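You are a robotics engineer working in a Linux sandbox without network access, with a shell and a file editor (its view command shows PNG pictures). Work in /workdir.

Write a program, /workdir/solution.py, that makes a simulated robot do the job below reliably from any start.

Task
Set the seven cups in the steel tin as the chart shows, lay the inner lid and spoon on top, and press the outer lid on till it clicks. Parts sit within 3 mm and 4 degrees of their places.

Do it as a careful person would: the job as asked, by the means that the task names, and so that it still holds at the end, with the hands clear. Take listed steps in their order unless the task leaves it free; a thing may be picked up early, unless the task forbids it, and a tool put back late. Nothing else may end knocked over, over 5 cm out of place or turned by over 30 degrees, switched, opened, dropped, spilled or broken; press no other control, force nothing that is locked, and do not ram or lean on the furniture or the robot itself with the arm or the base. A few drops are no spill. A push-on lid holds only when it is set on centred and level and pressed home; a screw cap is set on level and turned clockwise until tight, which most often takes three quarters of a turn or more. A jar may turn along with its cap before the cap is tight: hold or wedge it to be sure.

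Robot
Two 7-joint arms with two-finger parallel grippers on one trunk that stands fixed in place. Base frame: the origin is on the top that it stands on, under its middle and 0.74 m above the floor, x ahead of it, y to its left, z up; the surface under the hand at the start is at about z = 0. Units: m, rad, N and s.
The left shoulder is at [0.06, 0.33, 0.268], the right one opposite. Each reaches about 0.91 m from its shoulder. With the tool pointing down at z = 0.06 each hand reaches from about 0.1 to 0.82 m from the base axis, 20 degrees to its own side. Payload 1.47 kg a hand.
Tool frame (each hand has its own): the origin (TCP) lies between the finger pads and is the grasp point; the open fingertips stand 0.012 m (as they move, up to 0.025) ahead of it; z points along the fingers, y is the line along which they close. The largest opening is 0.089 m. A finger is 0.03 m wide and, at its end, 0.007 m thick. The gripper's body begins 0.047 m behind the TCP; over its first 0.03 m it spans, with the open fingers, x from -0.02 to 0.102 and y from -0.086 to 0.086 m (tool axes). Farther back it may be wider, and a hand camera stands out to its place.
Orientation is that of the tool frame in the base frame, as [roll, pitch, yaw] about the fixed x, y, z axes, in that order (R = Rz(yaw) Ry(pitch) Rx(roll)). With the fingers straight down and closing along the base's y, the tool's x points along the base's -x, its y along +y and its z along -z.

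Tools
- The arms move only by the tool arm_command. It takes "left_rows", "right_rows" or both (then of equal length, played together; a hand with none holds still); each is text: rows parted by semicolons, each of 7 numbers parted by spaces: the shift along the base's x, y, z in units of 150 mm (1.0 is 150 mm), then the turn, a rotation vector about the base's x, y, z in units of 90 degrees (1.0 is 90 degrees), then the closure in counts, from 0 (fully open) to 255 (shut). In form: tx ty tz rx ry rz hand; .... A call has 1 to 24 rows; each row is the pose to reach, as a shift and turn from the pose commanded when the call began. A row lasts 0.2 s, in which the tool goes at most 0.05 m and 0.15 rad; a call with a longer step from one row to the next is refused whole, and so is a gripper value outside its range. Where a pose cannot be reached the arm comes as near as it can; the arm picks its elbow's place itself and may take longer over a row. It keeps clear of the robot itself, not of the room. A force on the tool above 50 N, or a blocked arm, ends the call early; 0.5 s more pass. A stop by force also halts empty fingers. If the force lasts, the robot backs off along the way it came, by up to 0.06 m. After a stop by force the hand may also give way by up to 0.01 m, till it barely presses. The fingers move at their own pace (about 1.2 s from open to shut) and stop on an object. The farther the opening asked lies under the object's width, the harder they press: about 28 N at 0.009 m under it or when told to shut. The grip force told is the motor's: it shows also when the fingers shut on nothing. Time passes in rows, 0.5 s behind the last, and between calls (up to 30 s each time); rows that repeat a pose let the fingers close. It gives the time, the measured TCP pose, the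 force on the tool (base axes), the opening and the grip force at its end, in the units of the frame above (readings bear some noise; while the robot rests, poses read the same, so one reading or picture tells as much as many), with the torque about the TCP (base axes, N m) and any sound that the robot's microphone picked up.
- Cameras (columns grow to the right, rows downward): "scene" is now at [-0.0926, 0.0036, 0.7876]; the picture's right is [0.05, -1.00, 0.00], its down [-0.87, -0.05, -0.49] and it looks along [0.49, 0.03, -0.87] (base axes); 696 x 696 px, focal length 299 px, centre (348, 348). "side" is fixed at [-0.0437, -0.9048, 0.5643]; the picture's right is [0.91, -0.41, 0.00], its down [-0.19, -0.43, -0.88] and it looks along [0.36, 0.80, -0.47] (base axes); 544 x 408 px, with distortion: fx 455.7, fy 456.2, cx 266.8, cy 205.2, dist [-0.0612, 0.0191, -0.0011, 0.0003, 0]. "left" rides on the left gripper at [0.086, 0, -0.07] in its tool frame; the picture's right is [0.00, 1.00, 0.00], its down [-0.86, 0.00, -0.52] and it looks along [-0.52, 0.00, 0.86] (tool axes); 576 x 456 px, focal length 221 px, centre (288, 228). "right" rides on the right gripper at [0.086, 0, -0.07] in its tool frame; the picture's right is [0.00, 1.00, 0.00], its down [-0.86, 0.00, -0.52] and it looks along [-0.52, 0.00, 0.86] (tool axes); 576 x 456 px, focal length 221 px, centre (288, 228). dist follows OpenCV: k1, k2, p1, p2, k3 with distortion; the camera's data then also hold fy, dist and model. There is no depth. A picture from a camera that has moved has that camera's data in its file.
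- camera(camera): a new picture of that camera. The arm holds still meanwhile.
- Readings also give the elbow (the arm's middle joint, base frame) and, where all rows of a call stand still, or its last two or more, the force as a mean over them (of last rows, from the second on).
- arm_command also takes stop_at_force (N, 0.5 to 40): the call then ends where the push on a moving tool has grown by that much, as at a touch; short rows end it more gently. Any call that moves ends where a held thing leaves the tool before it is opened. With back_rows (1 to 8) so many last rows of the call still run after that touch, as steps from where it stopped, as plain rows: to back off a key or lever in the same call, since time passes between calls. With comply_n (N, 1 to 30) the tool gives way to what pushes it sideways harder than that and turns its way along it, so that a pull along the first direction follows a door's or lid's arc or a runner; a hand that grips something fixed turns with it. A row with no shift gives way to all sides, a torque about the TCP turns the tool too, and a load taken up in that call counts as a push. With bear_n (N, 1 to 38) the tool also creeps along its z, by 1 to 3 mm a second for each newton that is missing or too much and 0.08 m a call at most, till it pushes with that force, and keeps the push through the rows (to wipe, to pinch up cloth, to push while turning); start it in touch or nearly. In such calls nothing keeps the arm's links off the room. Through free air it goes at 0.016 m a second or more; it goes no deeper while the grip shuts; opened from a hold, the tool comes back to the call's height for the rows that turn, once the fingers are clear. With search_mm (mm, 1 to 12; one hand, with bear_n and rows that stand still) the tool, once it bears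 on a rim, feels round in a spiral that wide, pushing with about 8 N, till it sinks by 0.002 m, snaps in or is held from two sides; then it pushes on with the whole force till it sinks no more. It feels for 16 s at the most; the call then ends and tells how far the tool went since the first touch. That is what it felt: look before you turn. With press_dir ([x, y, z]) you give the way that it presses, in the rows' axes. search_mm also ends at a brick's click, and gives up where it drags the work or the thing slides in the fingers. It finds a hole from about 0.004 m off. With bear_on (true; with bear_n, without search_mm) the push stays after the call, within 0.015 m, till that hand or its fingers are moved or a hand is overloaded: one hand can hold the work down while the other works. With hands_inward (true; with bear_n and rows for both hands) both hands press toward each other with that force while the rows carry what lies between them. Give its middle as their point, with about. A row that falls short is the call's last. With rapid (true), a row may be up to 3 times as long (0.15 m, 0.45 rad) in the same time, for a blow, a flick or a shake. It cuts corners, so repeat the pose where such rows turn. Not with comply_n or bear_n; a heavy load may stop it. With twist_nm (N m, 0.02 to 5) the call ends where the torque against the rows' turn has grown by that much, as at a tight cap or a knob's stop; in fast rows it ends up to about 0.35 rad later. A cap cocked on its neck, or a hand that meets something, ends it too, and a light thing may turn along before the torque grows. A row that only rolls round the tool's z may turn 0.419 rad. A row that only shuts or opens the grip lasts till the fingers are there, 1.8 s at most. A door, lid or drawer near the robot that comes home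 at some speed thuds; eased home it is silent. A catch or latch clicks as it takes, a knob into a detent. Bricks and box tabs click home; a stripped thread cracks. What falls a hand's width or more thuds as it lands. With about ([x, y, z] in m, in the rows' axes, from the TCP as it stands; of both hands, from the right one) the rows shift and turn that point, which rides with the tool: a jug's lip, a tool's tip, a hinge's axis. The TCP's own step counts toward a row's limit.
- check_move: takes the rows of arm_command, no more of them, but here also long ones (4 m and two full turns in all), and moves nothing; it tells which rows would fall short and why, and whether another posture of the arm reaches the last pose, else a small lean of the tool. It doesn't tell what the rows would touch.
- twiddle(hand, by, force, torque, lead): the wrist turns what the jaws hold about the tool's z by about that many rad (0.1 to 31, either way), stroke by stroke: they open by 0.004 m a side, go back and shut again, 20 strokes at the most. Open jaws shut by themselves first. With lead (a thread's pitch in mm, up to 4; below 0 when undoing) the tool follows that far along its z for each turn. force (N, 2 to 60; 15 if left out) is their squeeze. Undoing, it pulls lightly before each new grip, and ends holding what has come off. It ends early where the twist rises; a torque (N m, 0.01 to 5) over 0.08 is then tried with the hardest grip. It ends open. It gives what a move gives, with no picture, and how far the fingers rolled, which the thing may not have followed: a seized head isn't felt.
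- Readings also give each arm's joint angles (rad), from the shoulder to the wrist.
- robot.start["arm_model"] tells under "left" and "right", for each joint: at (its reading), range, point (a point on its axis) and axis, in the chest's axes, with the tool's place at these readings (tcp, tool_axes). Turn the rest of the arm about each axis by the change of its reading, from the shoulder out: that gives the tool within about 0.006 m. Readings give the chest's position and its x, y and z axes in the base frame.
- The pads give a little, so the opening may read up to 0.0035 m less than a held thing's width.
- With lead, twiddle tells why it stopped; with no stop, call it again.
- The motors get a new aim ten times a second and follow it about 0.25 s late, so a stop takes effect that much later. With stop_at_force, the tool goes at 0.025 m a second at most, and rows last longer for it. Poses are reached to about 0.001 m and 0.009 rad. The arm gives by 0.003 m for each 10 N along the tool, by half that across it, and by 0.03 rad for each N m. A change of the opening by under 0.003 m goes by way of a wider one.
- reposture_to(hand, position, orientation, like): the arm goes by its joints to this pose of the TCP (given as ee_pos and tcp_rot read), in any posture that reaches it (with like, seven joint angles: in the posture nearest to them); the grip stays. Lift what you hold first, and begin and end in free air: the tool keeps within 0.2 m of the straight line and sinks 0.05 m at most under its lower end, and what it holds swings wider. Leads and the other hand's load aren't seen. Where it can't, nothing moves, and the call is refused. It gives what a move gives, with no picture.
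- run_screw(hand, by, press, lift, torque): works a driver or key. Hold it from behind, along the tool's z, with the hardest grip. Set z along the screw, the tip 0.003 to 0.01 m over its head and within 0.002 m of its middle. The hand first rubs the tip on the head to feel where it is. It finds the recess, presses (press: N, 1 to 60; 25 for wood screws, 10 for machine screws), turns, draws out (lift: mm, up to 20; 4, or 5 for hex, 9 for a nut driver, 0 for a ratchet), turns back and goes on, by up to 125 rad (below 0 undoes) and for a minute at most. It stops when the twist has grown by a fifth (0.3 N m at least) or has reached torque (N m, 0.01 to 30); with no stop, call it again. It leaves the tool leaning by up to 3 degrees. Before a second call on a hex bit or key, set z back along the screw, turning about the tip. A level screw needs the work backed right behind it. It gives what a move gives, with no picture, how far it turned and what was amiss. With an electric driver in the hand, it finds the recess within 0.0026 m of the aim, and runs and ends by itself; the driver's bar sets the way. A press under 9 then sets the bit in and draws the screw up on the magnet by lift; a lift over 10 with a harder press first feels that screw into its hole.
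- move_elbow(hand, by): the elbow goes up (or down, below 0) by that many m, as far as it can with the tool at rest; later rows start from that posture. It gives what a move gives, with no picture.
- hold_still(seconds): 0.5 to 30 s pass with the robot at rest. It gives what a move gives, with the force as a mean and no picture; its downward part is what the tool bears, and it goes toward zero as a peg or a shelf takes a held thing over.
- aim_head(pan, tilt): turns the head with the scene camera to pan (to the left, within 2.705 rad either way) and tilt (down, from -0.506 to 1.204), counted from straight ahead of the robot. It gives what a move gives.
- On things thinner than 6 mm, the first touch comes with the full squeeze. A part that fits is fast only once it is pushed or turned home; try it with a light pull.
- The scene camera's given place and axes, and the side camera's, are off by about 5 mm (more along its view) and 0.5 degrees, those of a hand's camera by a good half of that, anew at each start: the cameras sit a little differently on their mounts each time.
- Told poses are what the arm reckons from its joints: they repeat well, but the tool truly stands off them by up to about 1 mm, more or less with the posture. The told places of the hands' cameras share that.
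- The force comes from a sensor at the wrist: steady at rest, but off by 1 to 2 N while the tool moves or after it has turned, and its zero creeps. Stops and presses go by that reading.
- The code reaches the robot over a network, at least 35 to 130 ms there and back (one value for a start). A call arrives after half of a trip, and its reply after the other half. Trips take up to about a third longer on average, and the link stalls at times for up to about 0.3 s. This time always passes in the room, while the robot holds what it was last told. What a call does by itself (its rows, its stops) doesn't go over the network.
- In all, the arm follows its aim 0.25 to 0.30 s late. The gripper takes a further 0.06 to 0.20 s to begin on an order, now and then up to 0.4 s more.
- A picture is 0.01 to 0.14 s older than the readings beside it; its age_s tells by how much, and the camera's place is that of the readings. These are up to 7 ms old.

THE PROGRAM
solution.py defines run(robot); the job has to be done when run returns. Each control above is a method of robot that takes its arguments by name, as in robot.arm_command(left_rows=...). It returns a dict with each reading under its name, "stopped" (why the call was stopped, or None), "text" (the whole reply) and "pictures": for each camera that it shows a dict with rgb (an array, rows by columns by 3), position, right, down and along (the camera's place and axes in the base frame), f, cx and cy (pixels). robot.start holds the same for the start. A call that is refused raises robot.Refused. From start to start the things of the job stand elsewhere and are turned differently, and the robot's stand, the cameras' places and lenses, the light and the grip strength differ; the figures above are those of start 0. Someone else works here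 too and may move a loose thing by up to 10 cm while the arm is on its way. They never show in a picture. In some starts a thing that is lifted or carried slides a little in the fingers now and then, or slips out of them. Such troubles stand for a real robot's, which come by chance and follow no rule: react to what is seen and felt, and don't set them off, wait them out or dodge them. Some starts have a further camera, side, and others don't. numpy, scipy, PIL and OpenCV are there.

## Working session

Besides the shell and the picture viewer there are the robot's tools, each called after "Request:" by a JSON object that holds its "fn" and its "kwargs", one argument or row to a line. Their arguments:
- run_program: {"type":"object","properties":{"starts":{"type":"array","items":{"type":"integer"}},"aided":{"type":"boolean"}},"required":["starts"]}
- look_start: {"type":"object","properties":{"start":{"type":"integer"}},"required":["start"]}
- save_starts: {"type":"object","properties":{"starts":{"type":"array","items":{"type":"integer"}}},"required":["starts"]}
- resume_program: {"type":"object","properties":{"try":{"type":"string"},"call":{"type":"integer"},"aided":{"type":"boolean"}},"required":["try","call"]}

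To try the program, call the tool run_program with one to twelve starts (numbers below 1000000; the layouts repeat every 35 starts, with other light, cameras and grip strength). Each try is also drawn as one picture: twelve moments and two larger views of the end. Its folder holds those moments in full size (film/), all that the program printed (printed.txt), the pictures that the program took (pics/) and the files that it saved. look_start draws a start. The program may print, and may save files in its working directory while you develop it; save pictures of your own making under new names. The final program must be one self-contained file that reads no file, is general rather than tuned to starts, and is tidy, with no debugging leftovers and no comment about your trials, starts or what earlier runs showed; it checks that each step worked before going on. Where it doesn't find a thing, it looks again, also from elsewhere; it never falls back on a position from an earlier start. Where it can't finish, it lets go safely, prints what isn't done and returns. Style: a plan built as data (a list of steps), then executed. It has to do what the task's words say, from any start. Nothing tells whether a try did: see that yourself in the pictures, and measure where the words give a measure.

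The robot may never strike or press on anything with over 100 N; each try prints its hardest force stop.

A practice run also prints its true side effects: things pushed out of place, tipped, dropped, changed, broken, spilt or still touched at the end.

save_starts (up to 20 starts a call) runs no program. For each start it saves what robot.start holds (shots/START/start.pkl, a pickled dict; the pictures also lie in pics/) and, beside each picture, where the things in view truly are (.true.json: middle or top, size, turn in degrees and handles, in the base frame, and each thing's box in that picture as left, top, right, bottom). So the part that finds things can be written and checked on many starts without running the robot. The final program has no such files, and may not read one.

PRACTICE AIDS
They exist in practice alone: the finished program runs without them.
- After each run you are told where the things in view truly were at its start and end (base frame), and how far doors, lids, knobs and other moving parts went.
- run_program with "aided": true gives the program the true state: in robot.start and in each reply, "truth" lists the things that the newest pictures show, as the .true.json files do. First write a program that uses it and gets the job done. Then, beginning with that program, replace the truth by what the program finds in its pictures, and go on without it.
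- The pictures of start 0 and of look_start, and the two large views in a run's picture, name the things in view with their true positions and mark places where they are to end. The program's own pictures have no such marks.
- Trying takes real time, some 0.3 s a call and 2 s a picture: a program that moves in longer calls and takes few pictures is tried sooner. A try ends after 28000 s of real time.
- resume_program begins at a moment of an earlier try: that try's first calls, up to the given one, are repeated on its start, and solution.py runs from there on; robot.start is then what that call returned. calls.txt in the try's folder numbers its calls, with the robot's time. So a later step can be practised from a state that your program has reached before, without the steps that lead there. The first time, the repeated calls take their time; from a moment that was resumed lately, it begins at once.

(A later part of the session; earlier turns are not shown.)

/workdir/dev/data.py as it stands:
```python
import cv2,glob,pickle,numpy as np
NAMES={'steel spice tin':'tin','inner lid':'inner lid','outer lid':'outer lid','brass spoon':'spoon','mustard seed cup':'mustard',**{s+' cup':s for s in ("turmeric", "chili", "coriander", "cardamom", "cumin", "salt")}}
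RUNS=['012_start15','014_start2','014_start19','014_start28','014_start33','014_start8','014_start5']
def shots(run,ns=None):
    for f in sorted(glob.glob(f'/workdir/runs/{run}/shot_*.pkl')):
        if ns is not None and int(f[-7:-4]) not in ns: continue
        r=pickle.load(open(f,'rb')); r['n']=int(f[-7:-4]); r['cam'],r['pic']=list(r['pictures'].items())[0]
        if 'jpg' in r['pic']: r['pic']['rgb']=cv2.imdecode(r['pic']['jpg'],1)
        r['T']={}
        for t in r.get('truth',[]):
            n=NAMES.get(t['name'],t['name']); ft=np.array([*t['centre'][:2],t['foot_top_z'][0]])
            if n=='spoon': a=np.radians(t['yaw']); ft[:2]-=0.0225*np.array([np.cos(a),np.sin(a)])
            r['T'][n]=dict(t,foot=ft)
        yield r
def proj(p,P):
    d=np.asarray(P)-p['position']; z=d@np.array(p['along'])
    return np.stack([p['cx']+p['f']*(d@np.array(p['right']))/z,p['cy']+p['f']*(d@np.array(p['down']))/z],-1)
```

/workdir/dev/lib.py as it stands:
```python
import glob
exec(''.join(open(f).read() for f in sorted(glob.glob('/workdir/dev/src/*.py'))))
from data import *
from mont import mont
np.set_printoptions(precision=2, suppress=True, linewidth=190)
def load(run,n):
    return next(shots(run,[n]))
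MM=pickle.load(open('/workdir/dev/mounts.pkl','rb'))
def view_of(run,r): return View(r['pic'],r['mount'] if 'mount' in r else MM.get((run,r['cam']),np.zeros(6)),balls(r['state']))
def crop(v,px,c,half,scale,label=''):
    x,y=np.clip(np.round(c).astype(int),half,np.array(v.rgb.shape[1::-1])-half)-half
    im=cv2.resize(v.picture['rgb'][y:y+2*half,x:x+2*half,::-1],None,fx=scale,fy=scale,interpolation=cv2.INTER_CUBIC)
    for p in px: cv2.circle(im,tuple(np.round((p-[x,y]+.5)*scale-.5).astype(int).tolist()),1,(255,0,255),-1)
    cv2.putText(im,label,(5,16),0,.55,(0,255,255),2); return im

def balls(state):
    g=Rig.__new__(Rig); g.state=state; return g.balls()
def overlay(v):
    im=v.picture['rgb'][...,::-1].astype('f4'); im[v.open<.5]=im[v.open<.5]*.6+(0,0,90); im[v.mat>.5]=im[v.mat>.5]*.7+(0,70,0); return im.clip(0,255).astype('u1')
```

Request:
{"fn": "run_program", "kwargs": {
  "starts": [213,214,215,216,217,218,219,220,221,222,223,224],
  "aided": true
}}

```text
start 213: the program ran to its end; ended at 726 s after 516 calls; force stops 0; side effects: none; picture: runs/039_start213/film.png
truly, at the start (base frame, m): steel spice tin middle [0.294, 0.126, 0.032], turned -4.0 degrees; turmeric cup middle [0.363, -0.214, 0.018], turned 67.0 degrees; chili cup middle [0.236, -0.372, 0.018], turned -96.0 degrees; coriander cup middle [0.153, -0.229, 0.018], turned 52.0 degrees; mustard seed cup middle [0.298, -0.086, 0.018], turned -114.0 degrees; cardamom cup middle [0.169, -0.08, 0.018], turned -134.0 degrees; cumin cup middle [0.425, -0.037, 0.018], turned -101.0 degrees; salt cup middle [0.396, -0.342, 0.018], turned 83.0 degrees; inner lid middle [0.273, 0.601, 0.01], turned -22.0 degrees; brass spoon middle [0.441, 0.214, 0.007], turned -61.0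 degrees; outer lid middle [0.275, 0.342, 0.018], turned -89.0 degrees; spice chart middle [0.609, -0.175, 0.133], turned -90.0 degrees; leaflet middle [0.605, 0.219, 0.133], turned -87.0 degrees
truly, at the end (base frame, m): steel spice tin middle [0.294, 0.126, 0.032], turned -4.0 degrees; turmeric cup middle [0.294, 0.126, 0.022], turned 104.0 degrees; chili cup middle [0.354, 0.126, 0.022], turned -80.0 degrees; coriander cup middle [0.324, 0.074, 0.022], turned 129.0 degrees; mustard seed cup middle [0.265, 0.075, 0.022], turned -174.0 degrees; cardamom cup middle [0.234, 0.125, 0.022], turned 156.0 degrees; cumin cup middle [0.264, 0.176, 0.022], turned -117.0 degrees; salt cup middle [0.324, 0.178, 0.022], turned 140.0 degrees; inner lid middle [0.295, 0.126, 0.05], turned -112.0 degrees; brass spoon middle [0.246, 0.126, 0.05], turned -90.0 degrees; outer lid middle [0.294, 0.126, 0.071], turned -126.0 degrees

start 214: the program ran to its end; ended at 719 s after 538 calls; force stops 0; side effects: none; picture: runs/039_start214/film.png
truly, at the start (base frame, m): steel spice tin middle [0.279, 0.05, 0.032], turned -82.0 degrees; turmeric cup middle [0.123, -0.138, 0.018], turned -90.0 degrees; chili cup middle [0.362, -0.403, 0.018], turned 174.0 degrees; coriander cup middle [0.402, -0.141, 0.018], turned -53.0 degrees; mustard seed cup middle [0.192, -0.261, 0.018], turned -86.0 degrees; cardamom cup middle [0.227, -0.117, 0.018], turned -100.0 degrees; cumin cup middle [0.449, 0.099, 0.018], turned -66.0 degrees; salt cup middle [0.269, -0.309, 0.018], turned 175.0 degrees; inner lid middle [0.359, 0.554, 0.01], turned 55.0 degrees; brass spoon middle [0.394, 0.279, 0.007], turned -38.0 degrees; outer lid middle [0.234, 0.298, 0.018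], turned -91.0 degrees; spice chart middle [0.609, -0.225, 0.133], turned -90.0 degrees; leaflet middle [0.611, 0.144, 0.133], turned -89.0 degrees; steelware carton middle [0.63, 0.545, 0.08], turned -88.0 degrees
truly, at the end (base frame, m): steel spice tin middle [0.28, 0.05, 0.032], turned -82.0 degrees; turmeric cup middle [0.279, 0.05, 0.022], turned -134.0 degrees; chili cup middle [0.34, 0.051, 0.022], turned -171.0 degrees; coriander cup middle [0.309, -0.002, 0.022], turned 39.0 degrees; mustard seed cup middle [0.252, -0.001, 0.022], turned -113.0 degrees; cardamom cup middle [0.221, 0.05, 0.022], turned -29.0 degrees; cumin cup middle [0.25, 0.101, 0.022], turned -96.0 degrees; salt cup middle [0.309, 0.101, 0.022], turned 93.0 degrees; inner lid middle [0.28, 0.05, 0.05], turned -35.0 degrees; brass spoon middle [0.232, 0.049, 0.05], turned -89.0 degrees; outer lid middle [0.28, 0.05, 0.071], turned -131.0 degrees

start 215: the program ran to its end; ended at 581 s after 453 calls; force stops 0; side effects: none; picture: runs/039_start215/film.png
truly, at the start (base frame, m): steel spice tin middle [0.204, -0.028, 0.032], turned -172.0 degrees; turmeric cup middle [0.341, -0.435, 0.018], turned -144.0 degrees; chili cup middle [0.41, -0.335, 0.018], turned 36.0 degrees; coriander cup middle [0.313, -0.244, 0.018], turned 11.0 degrees; mustard seed cup middle [0.218, -0.311, 0.018], turned 62.0 degrees; cardamom cup middle [0.372, -0.062, 0.018], turned -91.0 degrees; cumin cup middle [0.411, -0.231, 0.018], turned -152.0 degrees; salt cup middle [0.138, -0.183, 0.018], turned -103.0 degrees; inner lid middle [0.237, 0.491, 0.01], turned -8.0 degrees; brass spoon middle [0.395, 0.05, 0.007], turned 37.0 degrees; outer lid middle [0.306,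 0.234, 0.018], turned -64.0 degrees; spice chart middle [0.616, -0.237, 0.133], turned -90.0 degrees; leaflet middle [0.617, 0.162, 0.133], turned -90.0 degrees
truly, at the end (base frame, m): steel spice tin middle [0.205, -0.028, 0.032], turned -172.0 degrees; turmeric cup middle [0.205, -0.029, 0.022], turned -51.0 degrees; chili cup middle [0.265, -0.028, 0.022], turned 59.0 degrees; coriander cup middle [0.234, -0.079, 0.022], turned 114.0 degrees; mustard seed cup middle [0.175, -0.079, 0.022], turned 69.0 degrees; cardamom cup middle [0.145, -0.028, 0.022], turned -129.0 degrees; cumin cup middle [0.174, 0.025, 0.022], turned -48.0 degrees; salt cup middle [0.234, 0.023, 0.022], turned -128.0 degrees; inner lid middle [0.205, -0.029, 0.05], turned -120.0 degrees; brass spoon middle [0.156, -0.027, 0.05], turned -90.0 degrees; outer lid middle [0.205, -0.028, 0.071], turned -108.0 degrees

start 216: the program ran to its end; ended at 870 s after 606 calls; force stops 0; side effects: none; picture: runs/039_start216/film.png
truly, at the start (base frame, m): steel spice tin middle [0.282, -0.249, 0.032], turned -95.0 degrees; turmeric cup middle [0.315, -0.406, 0.018], turned 22.0 degrees; chili cup middle [0.434, -0.683, 0.018], turned 100.0 degrees; coriander cup middle [0.169, -0.411, 0.018], turned 173.0 degrees; mustard seed cup middle [0.326, -0.505, 0.018], turned 76.0 degrees; cardamom cup middle [0.136, -0.526, 0.018], turned 61.0 degrees; cumin cup middle [0.445, -0.428, 0.018], turned -18.0 degrees; salt cup middle [0.223, -0.602, 0.018], turned -89.0 degrees; inner lid middle [0.327, 0.243, 0.01], turned -29.0 degrees; brass spoon middle [0.432, -0.165, 0.007], turned -116.0 degrees; outer lid middle [0.219, -0.016, 0.018], turned -86.0 degrees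; leaflet middle [0.617, -0.135, 0.133], turned -90.0 degrees; steelware carton middle [0.63, 0.245, 0.08], turned -88.0 degrees
truly, at the end (base frame, m): steel spice tin middle [0.283, -0.249, 0.032], turned -95.0 degrees; turmeric cup middle [0.282, -0.249, 0.022], turned 83.0 degrees; chili cup middle [0.343, -0.249, 0.022], turned -82.0 degrees; coriander cup middle [0.313, -0.3, 0.022], turned 147.0 degrees; mustard seed cup middle [0.253, -0.301, 0.022], turned 106.0 degrees; cardamom cup middle [0.223, -0.249, 0.022], turned -119.0 degrees; cumin cup middle [0.253, -0.197, 0.022], turned 155.0 degrees; salt cup middle [0.313, -0.197, 0.022], turned 36.0 degrees; inner lid middle [0.284, -0.249, 0.05], turned -74.0 degrees; brass spoon middle [0.234, -0.249, 0.05], turned -91.0 degrees; outer lid middle [0.283, -0.249, 0.071], turned -123.0 degrees

start 217: the program ran to its end; ended at 649 s after 474 calls; force stops 0; side effects: none; picture: runs/039_start217/film.png
truly, at the start (base frame, m): steel spice tin middle [0.259, -0.028, 0.032], turned -92.0 degrees; turmeric cup middle [0.352, -0.314, 0.018], turned 119.0 degrees; chili cup middle [0.405, -0.468, 0.018], turned 10.0 degrees; coriander cup middle [0.127, -0.19, 0.018], turned 60.0 degrees; mustard seed cup middle [0.303, -0.485, 0.018], turned 4.0 degrees; cardamom cup middle [0.186, -0.395, 0.018], turned 168.0 degrees; cumin cup middle [0.387, -0.22, 0.018], turned 49.0 degrees; salt cup middle [0.311, -0.402, 0.018], turned -86.0 degrees; inner lid middle [0.362, 0.437, 0.01], turned 87.0 degrees; brass spoon middle [0.432, 0.061, 0.007], turned 30.0 degrees; outer lid middle [0.25, 0.22, 0.018], turned -82.0 degrees; leaflet middle [0.596, 0.066, 0.133], turned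 -92.0 degrees; spice chart middle [0.614, -0.315, 0.133], turned -90.0 degrees; steelware carton middle [0.63, 0.445, 0.08], turned -88.0 degrees
truly, at the end (base frame, m): steel spice tin middle [0.259, -0.027, 0.032], turned -92.0 degrees; turmeric cup middle [0.259, -0.028, 0.022], turned -145.0 degrees; chili cup middle [0.319, -0.027, 0.022], turned 32.0 degrees; coriander cup middle [0.289, -0.079, 0.022], turned 32.0 degrees; mustard seed cup middle [0.229, -0.079, 0.022], turned 123.0 degrees; cardamom cup middle [0.2, -0.028, 0.022], turned 160.0 degrees; cumin cup middle [0.229, 0.026, 0.022], turned 154.0 degrees; salt cup middle [0.288, 0.025, 0.022], turned -11.0 degrees; inner lid middle [0.26, -0.028, 0.05], turned 12.0 degrees; brass spoon middle [0.211, -0.029, 0.05], turned -90.0 degrees; outer lid middle [0.259, -0.027, 0.071], turned -44.0 degrees

start 218: the program ran to its end; ended at 712 s after 515 calls; force stops 0; side effects: none; picture: runs/039_start218/film.png
truly, at the start (base frame, m): steel spice tin middle [0.278, -0.133, 0.032], turned -87.0 degrees; turmeric cup middle [0.303, -0.517, 0.018], turned 80.0 degrees; chili cup middle [0.18, -0.423, 0.018], turned -162.0 degrees; coriander cup middle [0.49, -0.31, 0.018], turned -162.0 degrees; mustard seed cup middle [0.427, -0.489, 0.018], turned -97.0 degrees; cardamom cup middle [0.077, -0.213, 0.018], turned -58.0 degrees; cumin cup middle [0.358, -0.401, 0.018], turned -145.0 degrees; salt cup middle [0.27, -0.305, 0.018], turned -45.0 degrees; inner lid middle [0.364, 0.318, 0.01], turned 89.0 degrees; brass spoon middle [0.413, -0.107, 0.007], turned -75.0 degrees; outer lid middle [0.27, 0.1, 0.018], turned 5.0 degrees; leaflet middle [0.581, -0.019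, 0.133], turned -86.0 degrees; spice chart middle [0.586, -0.513, 0.133], turned -87.0 degrees
truly, at the end (base frame, m): steel spice tin middle [0.278, -0.134, 0.032], turned -88.0 degrees; turmeric cup middle [0.278, -0.134, 0.022], turned 162.0 degrees; chili cup middle [0.339, -0.134, 0.022], turned -171.0 degrees; coriander cup middle [0.309, -0.187, 0.022], turned 39.0 degrees; mustard seed cup middle [0.249, -0.186, 0.022], turned -3.0 degrees; cardamom cup middle [0.218, -0.134, 0.022], turned -135.0 degrees; cumin cup middle [0.25, -0.082, 0.022], turned -14.0 degrees; salt cup middle [0.308, -0.085, 0.022], turned 36.0 degrees; inner lid middle [0.279, -0.135, 0.05], turned 21.0 degrees; brass spoon middle [0.23, -0.134, 0.05], turned -89.0 degrees; outer lid middle [0.278, -0.134, 0.071], turned -18.0 degrees

start 219: the program ran to its end; ended at 731 s after 546 calls; force stops 0; side effects: none; picture: runs/039_start219/film.png
truly, at the start (base frame, m): steel spice tin middle [0.206, 0.008, 0.032], turned 21.0 degrees; turmeric cup middle [0.379, -0.49, 0.018], turned -46.0 degrees; chili cup middle [0.229, -0.413, 0.018], turned 164.0 degrees; coriander cup middle [0.063, -0.216, 0.018], turned 43.0 degrees; mustard seed cup middle [0.259, -0.174, 0.018], turned 46.0 degrees; cardamom cup middle [0.204, -0.303, 0.018], turned -93.0 degrees; cumin cup middle [0.348, -0.337, 0.018], turned -163.0 degrees; salt cup middle [0.398, -0.165, 0.018], turned 81.0 degrees; inner lid middle [0.267, 0.485, 0.01], turned -3.0 degrees; brass spoon middle [0.407, 0.135, 0.007], turned -1.0 degrees; outer lid middle [0.245, 0.24, 0.018], turned -90.0 degrees; leaflet middle [0.56, 0.124, 0.133], turned -90.0 degrees; spice chart middle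 [0.546, -0.292, 0.133], turned -91.0 degrees
truly, at the end (base frame, m): steel spice tin middle [0.206, 0.009, 0.032], turned 21.0 degrees; turmeric cup middle [0.207, 0.009, 0.022], turned 51.0 degrees; chili cup middle [0.267, 0.008, 0.022], turned 134.0 degrees; coriander cup middle [0.236, -0.042, 0.022], turned 78.0 degrees; mustard seed cup middle [0.176, -0.042, 0.022], turned 52.0 degrees; cardamom cup middle [0.148, 0.009, 0.022], turned -109.0 degrees; cumin cup middle [0.176, 0.062, 0.022], turned -157.0 degrees; salt cup middle [0.237, 0.059, 0.022], turned 105.0 degrees; inner lid middle [0.208, 0.009, 0.05], turned -108.0 degrees; brass spoon middle [0.158, 0.009, 0.05], turned -89.0 degrees; outer lid middle [0.206, 0.009, 0.071], turned -45.0 degrees; orange panel middle [0.23, -0.929, 0.064], turned -90.0 degrees

start 220: the program ran to its end; ended at 715 s after 534 calls; force stops 0; side effects: none; picture: runs/039_start220/film.png
truly, at the start (base frame, m): steel spice tin middle [0.3, -0.024, 0.032], turned -85.0 degrees; turmeric cup middle [0.41, -0.337, 0.018], turned 32.0 degrees; chili cup middle [0.209, -0.478, 0.018], turned 103.0 degrees; coriander cup middle [0.217, -0.26, 0.018], turned 28.0 degrees; mustard seed cup middle [0.368, -0.497, 0.018], turned -74.0 degrees; cardamom cup middle [0.31, -0.21, 0.018], turned -84.0 degrees; cumin cup middle [0.424, -0.227, 0.018], turned 27.0 degrees; salt cup middle [0.282, -0.389, 0.018], turned -173.0 degrees; inner lid middle [0.37, 0.46, 0.01], turned 89.0 degrees; brass spoon middle [0.453, 0.04, 0.007], turned 140.0 degrees; outer lid middle [0.261, 0.214, 0.018], turned -106.0 degrees; leaflet middle [0.613, 0.067, 0.133], turned -89.0 degrees; spice chart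 middle [0.609, -0.325, 0.133], turned -90.0 degrees
truly, at the end (base frame, m): steel spice tin middle [0.3, -0.024, 0.032], turned -85.0 degrees; turmeric cup middle [0.3, -0.024, 0.022], turned 84.0 degrees; chili cup middle [0.361, -0.023, 0.022], turned 141.0 degrees; coriander cup middle [0.33, -0.075, 0.022], turned 165.0 degrees; mustard seed cup middle [0.271, -0.075, 0.022], turned 15.0 degrees; cardamom cup middle [0.24, -0.024, 0.022], turned -107.0 degrees; cumin cup middle [0.271, 0.03, 0.022], turned 20.0 degrees; salt cup middle [0.329, 0.028, 0.022], turned -96.0 degrees; inner lid middle [0.3, -0.023, 0.05], turned 36.0 degrees; brass spoon middle [0.251, -0.023, 0.05], turned -89.0 degrees; outer lid middle [0.3, -0.024, 0.071], turned -143.0 degrees

start 221: the program ran to its end; ended at 790 s after 569 calls; force stops 0; side effects: none; picture: runs/039_start221/film.png
truly, at the start (base frame, m): steel spice tin middle [0.277, 0.015, 0.032], turned -88.0 degrees; turmeric cup middle [0.43, -0.263, 0.018], turned 136.0 degrees; chili cup middle [0.176, -0.306, 0.018], turned 13.0 degrees; coriander cup middle [0.133, -0.16, 0.018], turned 76.0 degrees; mustard seed cup middle [0.447, -0.014, 0.018], turned 97.0 degrees; cardamom cup middle [0.272, -0.245, 0.018], turned -97.0 degrees; cumin cup middle [0.376, -0.166, 0.018], turned 74.0 degrees; salt cup middle [0.202, -0.444, 0.018], turned -44.0 degrees; inner lid middle [0.355, 0.5, 0.01], turned -179.0 degrees; brass spoon middle [0.449, 0.35, 0.007], turned 170.0 degrees; outer lid middle [0.224, 0.233, 0.018], turned -179.0 degrees; steelware carton middle [0.63, 0.495, 0.08], turned -88.0 degrees; leaflet middle [0.614, 0.088, 0.133], turned -91.0 degrees; spice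 chart middle [0.609, -0.275, 0.133], turned -90.0 degrees
truly, at the end (base frame, m): steel spice tin middle [0.277, 0.015, 0.032], turned -88.0 degrees; turmeric cup middle [0.278, 0.016, 0.022], turned 128.0 degrees; chili cup middle [0.337, 0.015, 0.022], turned 43.0 degrees; coriander cup middle [0.308, -0.037, 0.022], turned 57.0 degrees; mustard seed cup middle [0.249, -0.037, 0.022], turned 121.0 degrees; cardamom cup middle [0.219, 0.015, 0.022], turned -75.0 degrees; cumin cup middle [0.248, 0.067, 0.022], turned 165.0 degrees; salt cup middle [0.308, 0.066, 0.022], turned 18.0 degrees; inner lid middle [0.279, 0.015, 0.05], turned 99.0 degrees; brass spoon middle [0.229, 0.015, 0.05], turned -91.0 degrees; outer lid middle [0.277, 0.015, 0.071], turned 151.0 degrees

start 222: the program ran to its end; ended at 663 s after 496 calls; force stops 0; side effects: none; picture: runs/039_start222/film.png
truly, at the start (base frame, m): steel spice tin middle [0.287, 0.089, 0.032], turned -87.0 degrees; turmeric cup middle [0.424, -0.327, 0.018], turned 162.0 degrees; chili cup middle [0.439, -0.022, 0.018], turned -96.0 degrees; coriander cup middle [0.153, -0.071, 0.018], turned -77.0 degrees; mustard seed cup middle [0.262, -0.089, 0.018], turned 14.0 degrees; cardamom cup middle [0.103, -0.189, 0.018], turned -119.0 degrees; cumin cup middle [0.41, -0.178, 0.018], turned 87.0 degrees; salt cup middle [0.306, -0.191, 0.018], turned 95.0 degrees; inner lid middle [0.34, 0.545, 0.01], turned 53.0 degrees; brass spoon middle [0.385, 0.272, 0.007], turned -98.0 degrees; outer lid middle [0.252, 0.298, 0.018], turned -180.0 degrees; spice chart middle [0.611, -0.221, 0.133], turned -90.0 degrees; steelware carton middle [0.63, 0.545, 0.08], turned -88.0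 degrees; leaflet middle [0.596, 0.209, 0.133], turned -89.0 degrees
truly, at the end (base frame, m): steel spice tin middle [0.288, 0.089, 0.032], turned -87.0 degrees; turmeric cup middle [0.288, 0.088, 0.022], turned -138.0 degrees; chili cup middle [0.349, 0.089, 0.022], turned 172.0 degrees; coriander cup middle [0.318, 0.037, 0.022], turned -24.0 degrees; mustard seed cup middle [0.259, 0.036, 0.022], turned 23.0 degrees; cardamom cup middle [0.23, 0.089, 0.022], turned -171.0 degrees; cumin cup middle [0.259, 0.14, 0.022], turned -176.0 degrees; salt cup middle [0.318, 0.141, 0.022], turned 40.0 degrees; inner lid middle [0.289, 0.089, 0.05], turned -30.0 degrees; brass spoon middle [0.24, 0.088, 0.05], turned -89.0 degrees; outer lid middle [0.288, 0.089, 0.071], turned 143.0 degrees

start 223: the program ran to its end; ended at 634 s after 493 calls; force stops 0; side effects: none; picture: runs/039_start223/film.png
truly, at the start (base frame, m): steel spice tin middle [0.3, -0.045, 0.032], turned -90.0 degrees; turmeric cup middle [0.454, -0.348, 0.018], turned -130.0 degrees; chili cup middle [0.276, -0.431, 0.018], turned -77.0 degrees; coriander cup middle [0.088, -0.118, 0.018], turned 90.0 degrees; mustard seed cup middle [0.267, -0.202, 0.018], turned 172.0 degrees; cardamom cup middle [0.254, -0.315, 0.018], turned -84.0 degrees; cumin cup middle [0.069, -0.207, 0.018], turned -25.0 degrees; salt cup middle [0.357, -0.331, 0.018], turned 49.0 degrees; inner lid middle [0.369, 0.441, 0.01], turned 140.0 degrees; brass spoon middle [0.454, -0.15, 0.007], turned 4.0 degrees; outer lid middle [0.339, 0.191, 0.018], turned -82.0 degrees; leaflet middle [0.607, 0.099, 0.133], turned -89.0 degrees; spice chart middle [0.615, -0.316, 0.133], turned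 -91.0 degrees; steelware carton middle [0.63, 0.445, 0.08], turned -88.0 degrees
truly, at the end (base frame, m): steel spice tin middle [0.3, -0.045, 0.032], turned -90.0 degrees; turmeric cup middle [0.301, -0.046, 0.022], turned -47.0 degrees; chili cup middle [0.36, -0.045, 0.022], turned -54.0 degrees; coriander cup middle [0.33, -0.097, 0.022], turned 68.0 degrees; mustard seed cup middle [0.27, -0.097, 0.022], turned -173.0 degrees; cardamom cup middle [0.241, -0.045, 0.022], turned -82.0 degrees; cumin cup middle [0.271, 0.007, 0.022], turned 57.0 degrees; salt cup middle [0.33, 0.007, 0.022], turned 108.0 degrees; inner lid middle [0.301, -0.046, 0.05], turned 57.0 degrees; brass spoon middle [0.252, -0.046, 0.05], turned -89.0 degrees; outer lid middle [0.3, -0.045, 0.071], turned -113.0 degrees

start 224: the program ran to its end; ended at 652 s after 501 calls; force stops 0; side effects: none; picture: runs/039_start224/film.png
truly, at the start (base frame, m): steel spice tin middle [0.3, -0.262, 0.032], turned -89.0 degrees; turmeric cup middle [0.34, -0.666, 0.018], turned -62.0 degrees; chili cup middle [0.164, -0.466, 0.018], turned 63.0 degrees; coriander cup middle [0.118, -0.577, 0.018], turned -160.0 degrees; mustard seed cup middle [0.351, -0.527, 0.018], turned -21.0 degrees; cardamom cup middle [0.446, -0.403, 0.018], turned -98.0 degrees; cumin cup middle [0.455, -0.267, 0.018], turned -177.0 degrees; salt cup middle [0.449, -0.534, 0.018], turned 180.0 degrees; inner lid middle [0.339, 0.24, 0.01], turned 50.0 degrees; brass spoon middle [0.392, 0.011, 0.007], turned 100.0 degrees; outer lid middle [0.245, -0.007, 0.018], turned -91.0 degrees; leaflet middle [0.609, -0.145, 0.133], turned -90.0 degrees; steelware carton middle [0.63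, 0.245, 0.08], turned -88.0 degrees
truly, at the end (base frame, m): steel spice tin middle [0.3, -0.262, 0.032], turned -89.0 degrees; turmeric cup middle [0.301, -0.262, 0.022], turned 6.0 degrees; chili cup middle [0.36, -0.262, 0.022], turned 99.0 degrees; coriander cup middle [0.331, -0.314, 0.022], turned -174.0 degrees; mustard seed cup middle [0.271, -0.314, 0.022], turned 86.0 degrees; cardamom cup middle [0.241, -0.262, 0.022], turned -45.0 degrees; cumin cup middle [0.272, -0.209, 0.022], turned 174.0 degrees; salt cup middle [0.33, -0.211, 0.022], turned -76.0 degrees; inner lid middle [0.301, -0.262, 0.05], turned -2.0 degrees; brass spoon middle [0.252, -0.262, 0.05], turned -90.0 degrees; outer lid middle [0.3, -0.262, 0.071], turned -136.0 degrees
```

```bash
cd /workdir/dev; ./py fin_eval.py 039; python3 brief.py 039 | grep -v "^   {\|real\| survey " | cut -c1-220
```

```text
039_start218 {'salt': 2.5} spoon yaw 1.0
039_start220 {'cumin': 2.6} spoon yaw 1.0
12 ['turmeric', 'inner lid', 'outer lid', 'spoon', 'chili', 'salt', 'cumin', 'cardamom', 'mustard', 'coriander']
[0.96 1.29 0.   1.   1.08 1.19 1.55 0.96 1.09 0.96 0.82]
== 039_start213
621 #84 close outer lid: the outer lid needs another grip where it stands
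   R t-0.0 turm0.0 >R t7.5 R t0.3 chil0.5 L t0.0 cumi0.5 L t0.2 must0.9 R t9.1 salt0.9 R t8.2 card1.8 >R t7.3 R t8.5 cori0.9 c.15 c.33 c.31 c.49 c.03 c.22 c.16 L t-0.2 inne0.0 L t-0.4 spoo1.0 R >L t7.5 L t1.6 p6 p14 p22!
== 039_start214
205 #28   held chili share 0.3 change [-1.  -0.1 -4.7] SLID err (array([-0.6, -0.6, -0.3]), 0)
470 #62 lay coriander: stopped in row 2 (left hand): the held thing left the tool; the commanded pose is now the measured one
636 #87 close outer lid: the outer lid has slipped out
692 #97   held outer lid share 0.61 change [3.3 0.5 0.4] SLID err (array([-0.3, -1.1,  1. ]), 1)
   >R t6.8 R t-0.2 turm0.0 R t-0.3 chil0.5 L t0.1 cumi1.2 >R t7.2 R t0.2 must1.6 L t7.9 salt0.8 L t8.0 card0.5 L R t8.4 cori0.4 c.23 c.47 c.25 c.72 c.25 c.29 c.15 L t0.1 inne1.0 L t0.2 spoo1.9 >L >L t7.5 L t1.6 p6 p14 p2
== 039_start215
105 #14 mount [ 0.7 -0.   0.1  2.4  2.5  1.2] 0.34 [1.05, 1.04, 1.04, 0.99]
105 #14 mount [ 0.7 -0.   0.1  2.5  2.5  1.2] 0.34 [1.05, 1.04, 1.03, 0.99]
   R t0.1 turm1.0 R t-0.1 chil0.5 R t-0.7 cumi0.6 >R t7.2 R t-0.3 must0.9 >R t6.9 R t7.8 salt0.6 R t8.1 card0.5 R t7.1 cori0.6 c.16 c.21 c.45 c.35 c.27 c.23 c.26 L t-0.4 inne1.0 L t-0.0 spoo2.2 L t1.5 p6 p14 p22!
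== 039_start216
216 #32 lay chili: stopped in row 8 (right hand): the held thing left the tool; the commanded pose is now the measured one
254 #39   held chili share 0.55 change [-0.6  0.  -4.5] SLID err (array([-0.9,  0.1, -0.1]), 0)
449 #59 lay salt: stopped in row 8 (right hand): the held thing left the tool; the commanded pose is now the measured one
629 #78 lay coriander: stopped in row 2 (right hand): the held thing left the tool; the commanded pose is now the measured one
   R t0.2 turm0.0 R R t-0.2 chil0.5 R t-0.2 cumi0.5 >R t7.5 L t0.3 must0.5 R R t7.2 salt0.6 >R t7.3 L t8.2 card0.5 >R >R t7.4 R t8.2 cori0.6 c.25 c.31 c.2 c.16 c.28 c.21 c.04 R t-0.3 inne1.0 L t0.5 spoo0.4 R t1.6 p6 p14 
== 039_start217
126 #17 MOVED turmeric [ 352. -314.    0.] [ 389. -389.    0.] 0
126 #17 lay turmeric: the turmeric does not show where it should
   R R t-0.2 turm0.0 R t-0.3 chil0.5 R t-0.2 cumi0.6 R t0.1 must0.5 R t8.5 salt0.9 >R t6.8 R t8.3 card1.1 >R t7.2 R t8.6 cori0.5 c.23 c.29 c.57 c.19 c.28 c.16 c.08 L t0.0 inne1.0 L t0.1 spoo1.4 R t1.8 p6 p14 p22!
== 039_start218
222 #28   held chili share 0.57 change [-1.2  0.  -8.9] SLID err (array([-0.9, -0.2, -0.1]), 0)
307 #40   held mustard share 1.29 change [-0.4  0.6  9.9] SLID err (array([ 0.1, -0.1,  0.6]), 1)
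522 #71 lay inner lid: the inner lid needs another grip where it stands
   R t0.1 turm1.0 >R t6.7 R t-0.3 chil1.1 R t0.3 cumi0.9 R t-2.1 must0.9 >R t7.4 R t7.8 salt2.5 >R t7.2 R t8.1 card1.1 R t7.8 cori1.5 c.07 c.41 c.56 c.56 c.6 c.06 c.38 R L t-0.2 inne1.4 >L t6.7 L t-0.1 spoo0.6 L t2.0 p6 
== 039_start219
282 #42 MOVED cumin [ 348. -337.    0.] [ 355. -281.    0.] 0
282 #42 lay cumin: the cumin does not show where it should
   R t-0.2 turm1.0 >R t7.3 R t-0.1 chil1.1 R L t0.2 cumi1.5 R t-0.1 must0.5 R t8.1 salt1.4 >R t6.5 R t8.7 card1.1 >R t6.3 R t8.4 cori0.6 c.1 c.29 c.48 c.43 c.3 c.32 c.16 L t-0.3 inne1.0 L t0.1 spoo0.6 R t6.3 p6 p14 p22!
== 039_start220
241 #34 MOVED cumin [ 424. -227.    0.] [ 442. -166.    0.] 0
241 #34 lay cumin: the cumin does not show where it should
550 #78 lay inner lid: the inner lid sits askew in the fingers
   R t0.3 turm1.0 >R t7.3 R t-0.1 chil0.5 R L t0.2 cumi0.6 R t-0.2 must0.7 R t8.1 salt0.8 R t8.9 card0.5 >R t6.7 R t8.9 cori0.6 c.13 c.53 c.65 c.35 c.27 c.12 c.11 L t10.4 t6.6 R t-0.2 inne1.0 R t0.3 spoo1.2 R t1.8 p6 p14
== 039_start221
122 #17 MOVED turmeric [ 430. -263.    0.] [ 458. -214.    0.] 0
122 #17 lay turmeric: the turmeric does not show where it should
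722 #95 close outer lid: the outer lid has slipped out
   R L t0.3 turm2.2 >R t7.9 R t-0.1 chil0.5 R t0.2 cumi0.6 R t-0.1 must1.0 >R t7.1 R t8.4 salt0.4 L t8.6 card0.9 >R t2.8 R t8.8 cori0.6 c.47 c.05 c.29 c.42 c.2 c.38 c.3 L t-0.1 inne1.0 >L t6.8 L t-0.1 spoo1.3 >L t41.3 L 
== 039_start222
174 #25   held chili share 0.63 change [-0.3  0.3 -2.5] SLID err (array([ 0.2, -0.1, -0.3]), 1)
287 #43 lay salt: stopped in row 3 (right hand): the held thing left the tool; the commanded pose is now the measured one
422 #58   held cardamom share 1.29 change [-0.6  0.1  0. ]  err (array([-2.9, -0.3, -1.4]), 1)
426 #59   held cardamom share 1.27 change [-0.1 -0.2  0. ]  err (array([-2.7,  0.7, -2.3]), 0)
430 #60   held cardamom share 1.28 change [-0.4  0.1  0. ]  err (array([-3.3,  0.7, -1.5]), 1)
440 #61 result cardamom OFF [ 2.8 -0.1] true [ 2.5 -0. ] 0.94
479 #68 check cardamom OFF [2.8 0.3] true [ 2.5 -0. ] 0.92
   R t0.1 turm1.0 R t-0.5 chil0.5 R t0.2 cumi0.9 R t0.2 must0.5 R L t7.6 salt0.9 >R t7.2 R t8.1 card2.5 R t8.0 cori0.6 c.33 c.43 c.25 c.23 c.59 c.92 c.15 t0.6 p5 p5 c.34 c.49 c.22 c.22 c.28 c.65 c.13 L t0.0 inne1.0 L t-0
== 039_start223
108 #14 mount [ 0.3  1.4 -6.2  7.5  0.8 -0.2] 0.34 [0.97, 1.01, 1.02, 0.93]
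108 #14 mount [ 0.3  1.5 -6.2  7.8  0.8 -0.2] 0.34 [0.98, 1.0, 1.01, 0.96]
482 #70 check mustard OFF [1.2 2.1] true [1.6 1.6] 0.81
   R t0.1 turm1.0 R t-0.0 chil0.5 >R t6.6 R t-0.1 cumi0.6 R t-0.1 must0.8 R t7.9 salt0.7 >R t7.5 R t7.5 card1.3 >R t7.1 R t7.7 cori0.6 c.27 c.21 c.48 c.81 c.09 c.29 c.11 t0.6 p5 p5 c.21 c.53 c.49 c.4 c.25 c.27 c.14 L t-0
== 039_start224
146 #21   held turmeric share 1.21 change [-0.8 -0.4  3.3] SLID err (array([ 0.3, -0.2, -0.2]), 0)
236 #34 MOVED cumin [ 455. -267.    0.] [ 442. -325.    0.] 0
236 #34 lay cumin: the cumin does not show where it should
417 #65 lay coriander: stopped in row 11 (right hand): the held thing left the tool; the commanded pose is now the measured one
   R t-0.2 turm0.0 >R t7.1 R t0.1 chil0.5 R R t0.2 cumi0.6 R t0.3 must1.2 R t8.1 salt1.0 R t10.5 card0.5 R R t8.2 cori0.6 c.12 c.09 c.6 c.16 c.23 c.11 c.29 R t0.1 inne0.0 >L t7.4 L t-0.1 spoo0.6 R t1.2 p6 p14 p22!
```

```bash
cd /workdir/runs; ls 039_start221 | head; f=$(find 039_start221 -name log.txt); tail -32 $f | cut -c1-200; echo; f=$(find 039_start220 -name log.txt); grep -n -B8 -A16 "askew" $f | cut -c1-200; echo; f=$(find 039_start222 -name log.txt); grep -n -B8 -A8 "result cardamom" $f | cut -c1-200;  grep mount $f
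```

```text
calls.txt
film
film.png
log.txt
pics
printed.txt
shot_000.pkl
shot_001.pkl
shot_002.pkl
shot_003.pkl
670 #87   measure spoon share 1.0 err [-0.   0.9  0. ]
674 #88   measure spoon share 1.0 err [-0.2  1.3  0. ]
680 #89   held spoon share 1.0 change [-0.4  0.1  0. ]  err (array([-0.4,  1.7,  0. ]), 0)
687 #90   held spoon share 0.98 change [ 0.6  0.1 -0. ]  err (array([-0. ,  1.7,  1.3]), 2)
687 #90   measure tin share 0.71 err [0.6 0.8 0. ]
689 #91   held spoon share 0.98 change [-0.2 -0.2  0. ]  err (array([-0.9,  0.9,  2.2]), 2)
689 #91   measure tin share 0.72 err [0.7 1.  0. ]
694 #92   held spoon share 1.0 change [ 0.2  0.  -0. ]  err (array([-0.9,  1.1,  2.2]), 2)
694 #92   measure tin share 0.72 err [0.9 1.  0. ]
697 #92   touch at -0.1 stopped in row 4 (left hand): the force on the too
701 #93   measure tin share 0.89 err [0.3 0.9 0. ]
701 #93   measure spoon share 1.0 err [-0.2  0.5  0. ]
701 #93 result spoon OK [ 0.8 -0.5] true [ 1.3 -0.1] 0.26
701 #93 move outer lid left cost 2.4 lean 0.15 RELAY
706 #94   measure outer lid share 0.75 err [ 0.5 -0.1  0. ]
710 #95   measure outer lid share 0.72 err [-0.2  0.2  0. ]
722 #95   touch at 41.3 stopped in row 7 (left hand): the held thing left 
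722 #95 close outer lid: the outer lid has slipped out
727 #96 MOVED outer lid [224. 233.   0.] [301. 350.   0.] 0
729 #97 move outer lid left cost 0.8 lean 0.0 
734 #98   measure tin share 1.03 err [0.3 0.8 0. ]
739 #99   measure outer lid share 0.78 err [0.2 0.7 0. ]
743 #100   measure outer lid share 0.76 err [-0.3  0.5  0. ]
750 #101   held outer lid share 0.76 change [-0.  -0.4 -0.1]  err (array([0.7, 0.7, 0. ]), 0)
757 #102   held outer lid share 0.71 change [-0.6 -0.1  0. ]  err (array([0.2, 0.7, 0.4]), 0)
762 #103   held outer lid share 0.69 change [-0.3  0.4  0. ]  err (array([-0.1,  0.9,  1.4]), 0)
766 #103   touch at 1.6 stopped in row 6 (left hand): the force on the too
768 #103 press 6  None 5.3 None
770 #103 press 14  None 12.2 None
772 #103 press 22  snap 20.1 None
778 #104   measure outer lid share 0.63 err [ 0.1  0.5 -0. ]
790 #104 real 953

123-517 #72   measure tin share 0.98 err [0.4 0.1 0. ]
124-522 #73   measure inner lid share 1.01 err [0.2 0.4 0. ]
125-527 #74   measure inner lid share 0.96 err [-0.4  0.2  0. ]
126-532 #75   held inner lid share 1.04 change [-0.2  0.2 -0. ]  err (array([-0.6,  0.3,  0. ]), 0)
127-540 #76   held inner lid share 1.0 change [ 0.1 -0.5  0. ]  err (array([-0.1,  0.6,  0.7]), 0)
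128-544 #77   held inner lid share 1.01 change [-0.5 -0.1  0. ]  err (array([0.3, 1.1, 0.5]), 0)
129-547 #77   touch at 10.4 stopped in row 7 (left hand): the force on the too
130-550 #78   held inner lid share 0.41 change [0. 0. 0.]  err None
131:550 #78 lay inner lid: the inner lid sits askew in the fingers
132-559 #78   touch at 6.6 stopped in row 20 (left hand): the force on the to
133-579 #81 move inner lid right cost 1.4 lean 0.0 
134-590 #82   measure tin share 1.03 err [ 0.1 -0.3  0. ]
135-593 #83   measure inner lid share 1.0 err [-0.3 -0.2  0. ]
136-598 #84   measure inner lid share 0.94 err [-0.5 -0.4  0. ]
137-603 #85   held inner lid share 1.0 change [-0.4  0.2  0. ]  err (array([-0.9, -0.3,  0. ]), 0)
138-610 #86   held inner lid share 1.07 change [ 0.4 -0.7 -0. ]  err (array([ 0.2, -0.4,  0.2]), 0)
139-614 #87   held inner lid share 1.07 change [-0.6  0.2  0. ]  err (array([-0.7, -1. ,  0.7]), 0)
140-618 #87   touch at -0.2 stopped in row 10 (right hand): the force on the t
141-623 #88   measure tin share 0.98 err [ 0.2 -0.4  0. ]
142-623 #88   measure inner lid share 0.94 err [ 1.1 -0.8  0. ]
143-623 #88 result inner lid OK [0.9 0.5] true [0. 1.] 0.35
144-623 #88 move spoon right cost 3.8 lean 0.0 
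145-628 #89   measure spoon share 1.0 err [ 0.1 -0.7  0. ]
146-632 #90   measure spoon share 1.0 err [ 0.7 -0.5  0. ]
147-637 #91   held spoon share 1.0 change [-0.4 -0.5 -0. ]  err (array([ 0.9, -0.2,  0. ]), 0)

83-422 #58   measure tin share 0.69 err [-0.5 -0.1  0. ]
84-426 #59   held cardamom share 1.27 change [-0.1 -0.2  0. ]  err (array([-2.7,  0.7, -2.3]), 0)
85-426 #59   measure tin share 0.66 err [-0.5  0.1  0. ]
86-430 #60   held cardamom share 1.28 change [-0.4  0.1  0. ]  err (array([-3.3,  0.7, -1.5]), 1)
87-430 #60   measure tin share 0.62 err [-0.8  0.1  0. ]
88-435 #60   touch at 8.1 stopped in row 14 (right hand): the force on the t
89-440 #61   measure tin share 0.95 err [-0.4  0.2  0. ]
90-440 #61   measure cardamom share 0.77 err [-0.1  0.  -0. ]
91:440 #61 result cardamom OFF [ 2.8 -0.1] true [ 2.5 -0. ] 0.94
92-440 #61 move coriander right cost 2.5 lean 0.0 
93-445 #62   measure coriander share 0.91 err [-0.5  0.2  0. ]
94-449 #63   measure coriander share 0.97 err [-0.5 -0.1  0. ]
95-455 #64   held coriander share 1.1 change [-0.1 -0.5  0. ]  err (array([0., 0., 0.]), 0)
96-461 #65   held coriander share 1.11 change [ 0.5 -0.   0. ]  err (array([-0.3, -0.4,  0.6]), 0)
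97-461 #65   measure tin share 0.82 err [-0.3 -0.4  0. ]
98-466 #66   held coriander share 1.13 change [ 0.2 -0.1 -0. ]  err (array([-0.7, -0.3, -0.1]), 0)
99-466 #66   measure tin share 0.81 err [-0.4 -0.3  0. ]
65 #10 mount [ 1.   0.1 -1.9 11.  -4.  -2.6] 0.24 [0.93, 0.93, 0.96, 0.89]
65 #10 mount [ 1.1  0.5 -1.9 12.6 -4.6 -2.9] 0.26 [0.97, 0.94, 1.03, 1.05]
103 #14 mount [-0.1  1.3 -3.8  5.7  4.3  2.6] 0.19 [0.91, 1.03, 1.02, 0.94]
103 #14 mount [-0.2  1.3 -3.8  5.9  4.5  2.7] 0.19 [0.94, 1.02, 1.04, 0.94]
```

```bash
cd /workdir/runs; f=$(find 039_start214 -name log.txt); tail -32 $f | cut -c1-200; tail -70 039_start221/calls.txt | cut -c1-170 | head -60
```

```text
606 #82   held spoon share 1.0 change [-0.4  0.1 -0. ]  err (array([-0.7,  0.9,  0.5]), 0)
606 #82   measure tin share 0.85 err [0.2 0.4 0. ]
608 #83   held spoon share 1.0 change [0.1 0.4 0. ]  err (array([-0.8,  0.5,  0.5]), 0)
608 #83   measure tin share 0.95 err [0.  0.4 0. ]
613 #84   held spoon share 1.0 change [ 0.  -0.2  0. ]  err (array([-1.1,  0.8,  0.5]), 0)
613 #84   measure tin share 0.92 err [0.2 0.8 0. ]
615 #84   touch at 0.2 stopped in row 3 (left hand): the force on the too
620 #85   measure tin share 0.99 err [0.1 0.1 0. ]
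620 #85   measure spoon share 1.0 err [-1.3  0.4  0. ]
620 #85 result spoon OK [ 0.3 -0.5] true [ 1.7 -0.8] 0.39
620 #85 move outer lid left cost 2.6 lean 0.3 RELAY
625 #86   measure outer lid share 0.78 err [-1.2 -0.2  0. ]
629 #87   measure outer lid share 0.67 err [-1.5 -0.5  0. ]
636 #87 close outer lid: the outer lid has slipped out
641 #89 move outer lid left cost 2.9 lean 0.45 RELAY
645 #90   measure outer lid share 0.82 err [0.  0.5 0. ]
649 #91   measure outer lid share 0.87 err [-0.7  0.7  0. ]
663 #91   touch at 7.5 stopped in row 19 (left hand): the force on the to
668 #92 MOVED outer lid [235. 299.   0.] [300. 300.   0.] 0
668 #92 move outer lid left cost 0.8 lean 0.0 
672 #93   measure tin share 0.98 err [-0.2  0.1  0. ]
676 #94   measure outer lid share 0.77 err [ 0.2 -0.5  0. ]
680 #95   measure outer lid share 0.73 err [-0.3 -0.5  0. ]
686 #96   held outer lid share 0.78 change [-0.3 -0.2 -0.1]  err (array([-0.6, -0.2,  0. ]), 0)
692 #97   held outer lid share 0.61 change [3.3 0.5 0.4] SLID err (array([-0.3, -1.1,  1. ]), 1)
696 #98   held outer lid share 0.6 change [-0.7 -0.3  0. ]  err (array([ 0.1, -1.1,  0.8]), 0)
699 #98   touch at 1.6 stopped in row 6 (left hand): the force on the too
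701 #98 press 6  None 4.0 None
704 #98 press 14  None 12.7 None
706 #98 press 22  snap 20.1 None
711 #99   measure outer lid share 0.6 err [-1.3 -0.2 -0. ]
719 #99 real 910
500 701.3 s hold_still
501 701.4 s camera
502 702.0 s check_move
503 702.1 s check_move
504 702.2 s check_move
505 702.4 s check_move
506 704.4 s arm_command
507 705.5 s hold_still
508 705.6 s camera
509 707.6 s arm_command
510 708.7 s arm_command
511 709.8 s hold_still
512 709.9 s camera
513 713.0 s arm_command
514 714.5 s arm_command
515 715.8 s arm_command
516 717.4 s arm_command
517 717.5 s check_move
518 719.3 s arm_command
519 720.4 s arm_command
520 722.4 s arm_command
521 724.0 s arm_command
522 725.7 s arm_command
523 726.8 s hold_still
524 726.9 s camera
525 728.6 s hold_still
526 728.7 s camera
527 729.4 s check_move
528 729.5 s check_move
529 729.6 s check_move
530 732.9 s arm_command
531 734.0 s hold_still
532 734.1 s camera
533 734.2 s check_move
534 737.5 s arm_command
535 738.6 s hold_still
536 738.8 s camera
537 740.6 s arm_command
538 741.8 s arm_command
539 742.9 s hold_still
540 743.0 s camera
541 746.1 s arm_command
542 748.4 s arm_command
543 749.5 s hold_still
544 749.6 s camera
545 750.9 s arm_command
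546 752.6 s arm_command
547 752.7 s check_move
548 756.1 s arm_command
549 757.2 s hold_still
550 757.3 s camera
551 759.1 s arm_command
552 760.8 s arm_command
553 761.9 s hold_still
554 762.0 s camera
555 763.9 s arm_command
556 765.7 s arm_command
557 768.0 s arm_command
558 770.2 s arm_command
559 772.5 s arm_command
```

```bash
cd /workdir/runs; sed -n 112,131p 039_start220/log.txt | cut -c1-200; sed -n 74,86p 039_start222/log.txt | cut -c1-200; cd /workdir/dev; cat show.py; ./py show.py 039_start220 76 77 78 79; cp view/a.png view/b.png; ./py show.py 039_start222 57 58 60 61
```

```text
496 #71   measure cumin share 0.86 err [ 0.4  0.  -0. ]
496 #71 check cumin OK [1.1 1.7] true [0.9 1.6] 0.65
496 #71   measure mustard share 0.79 err [ 1.4 -0.  -0. ]
496 #71 check mustard OK [0.8 0.7] true [-0.4  0.6] 0.35
496 #71   measure salt share 0.67 err [0.  0.5 0. ]
496 #71 check salt OK [-0.8 -0.1] true [-0.6 -0.6] 0.27
496 #71   measure cardamom share 0.85 err [ 0.8  0.1 -0. ]
496 #71 check cardamom OK [0.1 0.3] true [-0.5  0.2] 0.12
496 #71   measure coriander share 0.88 err [ 0.4  0.6 -0. ]
496 #71 check coriander OK [0.3 0.2] true [ 0.1 -0.6] 0.11
507 #71 move inner lid left cost 1.5 lean 0.0 
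517 #72   measure tin share 0.98 err [0.4 0.1 0. ]
522 #73   measure inner lid share 1.01 err [0.2 0.4 0. ]
527 #74   measure inner lid share 0.96 err [-0.4  0.2  0. ]
532 #75   held inner lid share 1.04 change [-0.2  0.2 -0. ]  err (array([-0.6,  0.3,  0. ]), 0)
540 #76   held inner lid share 1.0 change [ 0.1 -0.5  0. ]  err (array([-0.1,  0.6,  0.7]), 0)
544 #77   held inner lid share 1.01 change [-0.5 -0.1  0. ]  err (array([0.3, 1.1, 0.5]), 0)
547 #77   touch at 10.4 stopped in row 7 (left hand): the force on the too
550 #78   held inner lid share 0.41 change [0. 0. 0.]  err None
550 #78 lay inner lid: the inner lid sits askew in the fingers
374 #52   measure cardamom share 0.96 err [-0.1  0.4  0. ]
378 #53   measure cardamom share 0.81 err [-0.2  0.4  0. ]
396 #53   touch at 7.2 stopped in row 19 (right hand): the force on the t
401 #54 MOVED cardamom [ 103. -189.    0.] [ 224. -150.    0.] 0
401 #54 move cardamom right cost 2.5 lean 0.0 
405 #55   measure cardamom share 0.99 err [0.4 0.1 0. ]
410 #56   measure cardamom share 1.0 err [0.  0.1 0. ]
415 #57   held cardamom share 1.25 change [ 0.1 -0.1  0. ]  err (array([0.1, 0.3, 0. ]), 0)
422 #58   held cardamom share 1.29 change [-0.6  0.1  0. ]  err (array([-2.9, -0.3, -1.4]), 1)
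422 #58   measure tin share 0.69 err [-0.5 -0.1  0. ]
426 #59   held cardamom share 1.27 change [-0.1 -0.2  0. ]  err (array([-2.7,  0.7, -2.3]), 0)
426 #59   measure tin share 0.66 err [-0.5  0.1  0. ]
430 #60   held cardamom share 1.28 change [-0.4  0.1  0. ]  err (array([-3.3,  0.7, -1.5]), 1)
from lib import *
import sys
run=sys.argv[1]; ns=list(map(int,sys.argv[2:])); ims=[]
for r in shots(run,ns):
    im=r['pic']['rgb'][...,::-1].copy(); im=cv2.resize(im,(576,456)) if r['cam']=='scene' and len(ns)>1 else im
    cv2.putText(im,f"{r['n']} {r['cam']} {r['where']}",(5,18),0,.6,(0,255,255),2); ims.append(im)
mont(ims,'../view/a.png',min(len(ims),3 if len(ims)>4 else 2))cp: cannot stat 'view/a.png': No such file or directory
```

```bash
cd /workdir/dev; cp ../view/a.png ../view/c.png; ./py show.py 039_start220 76 77 78 79; ls ../view | head
```

```text
a.png
b.png
c.png
p2.png
p3.png
p5.png
panel1.png
panel2.png
panel3.png
panel4.png
```

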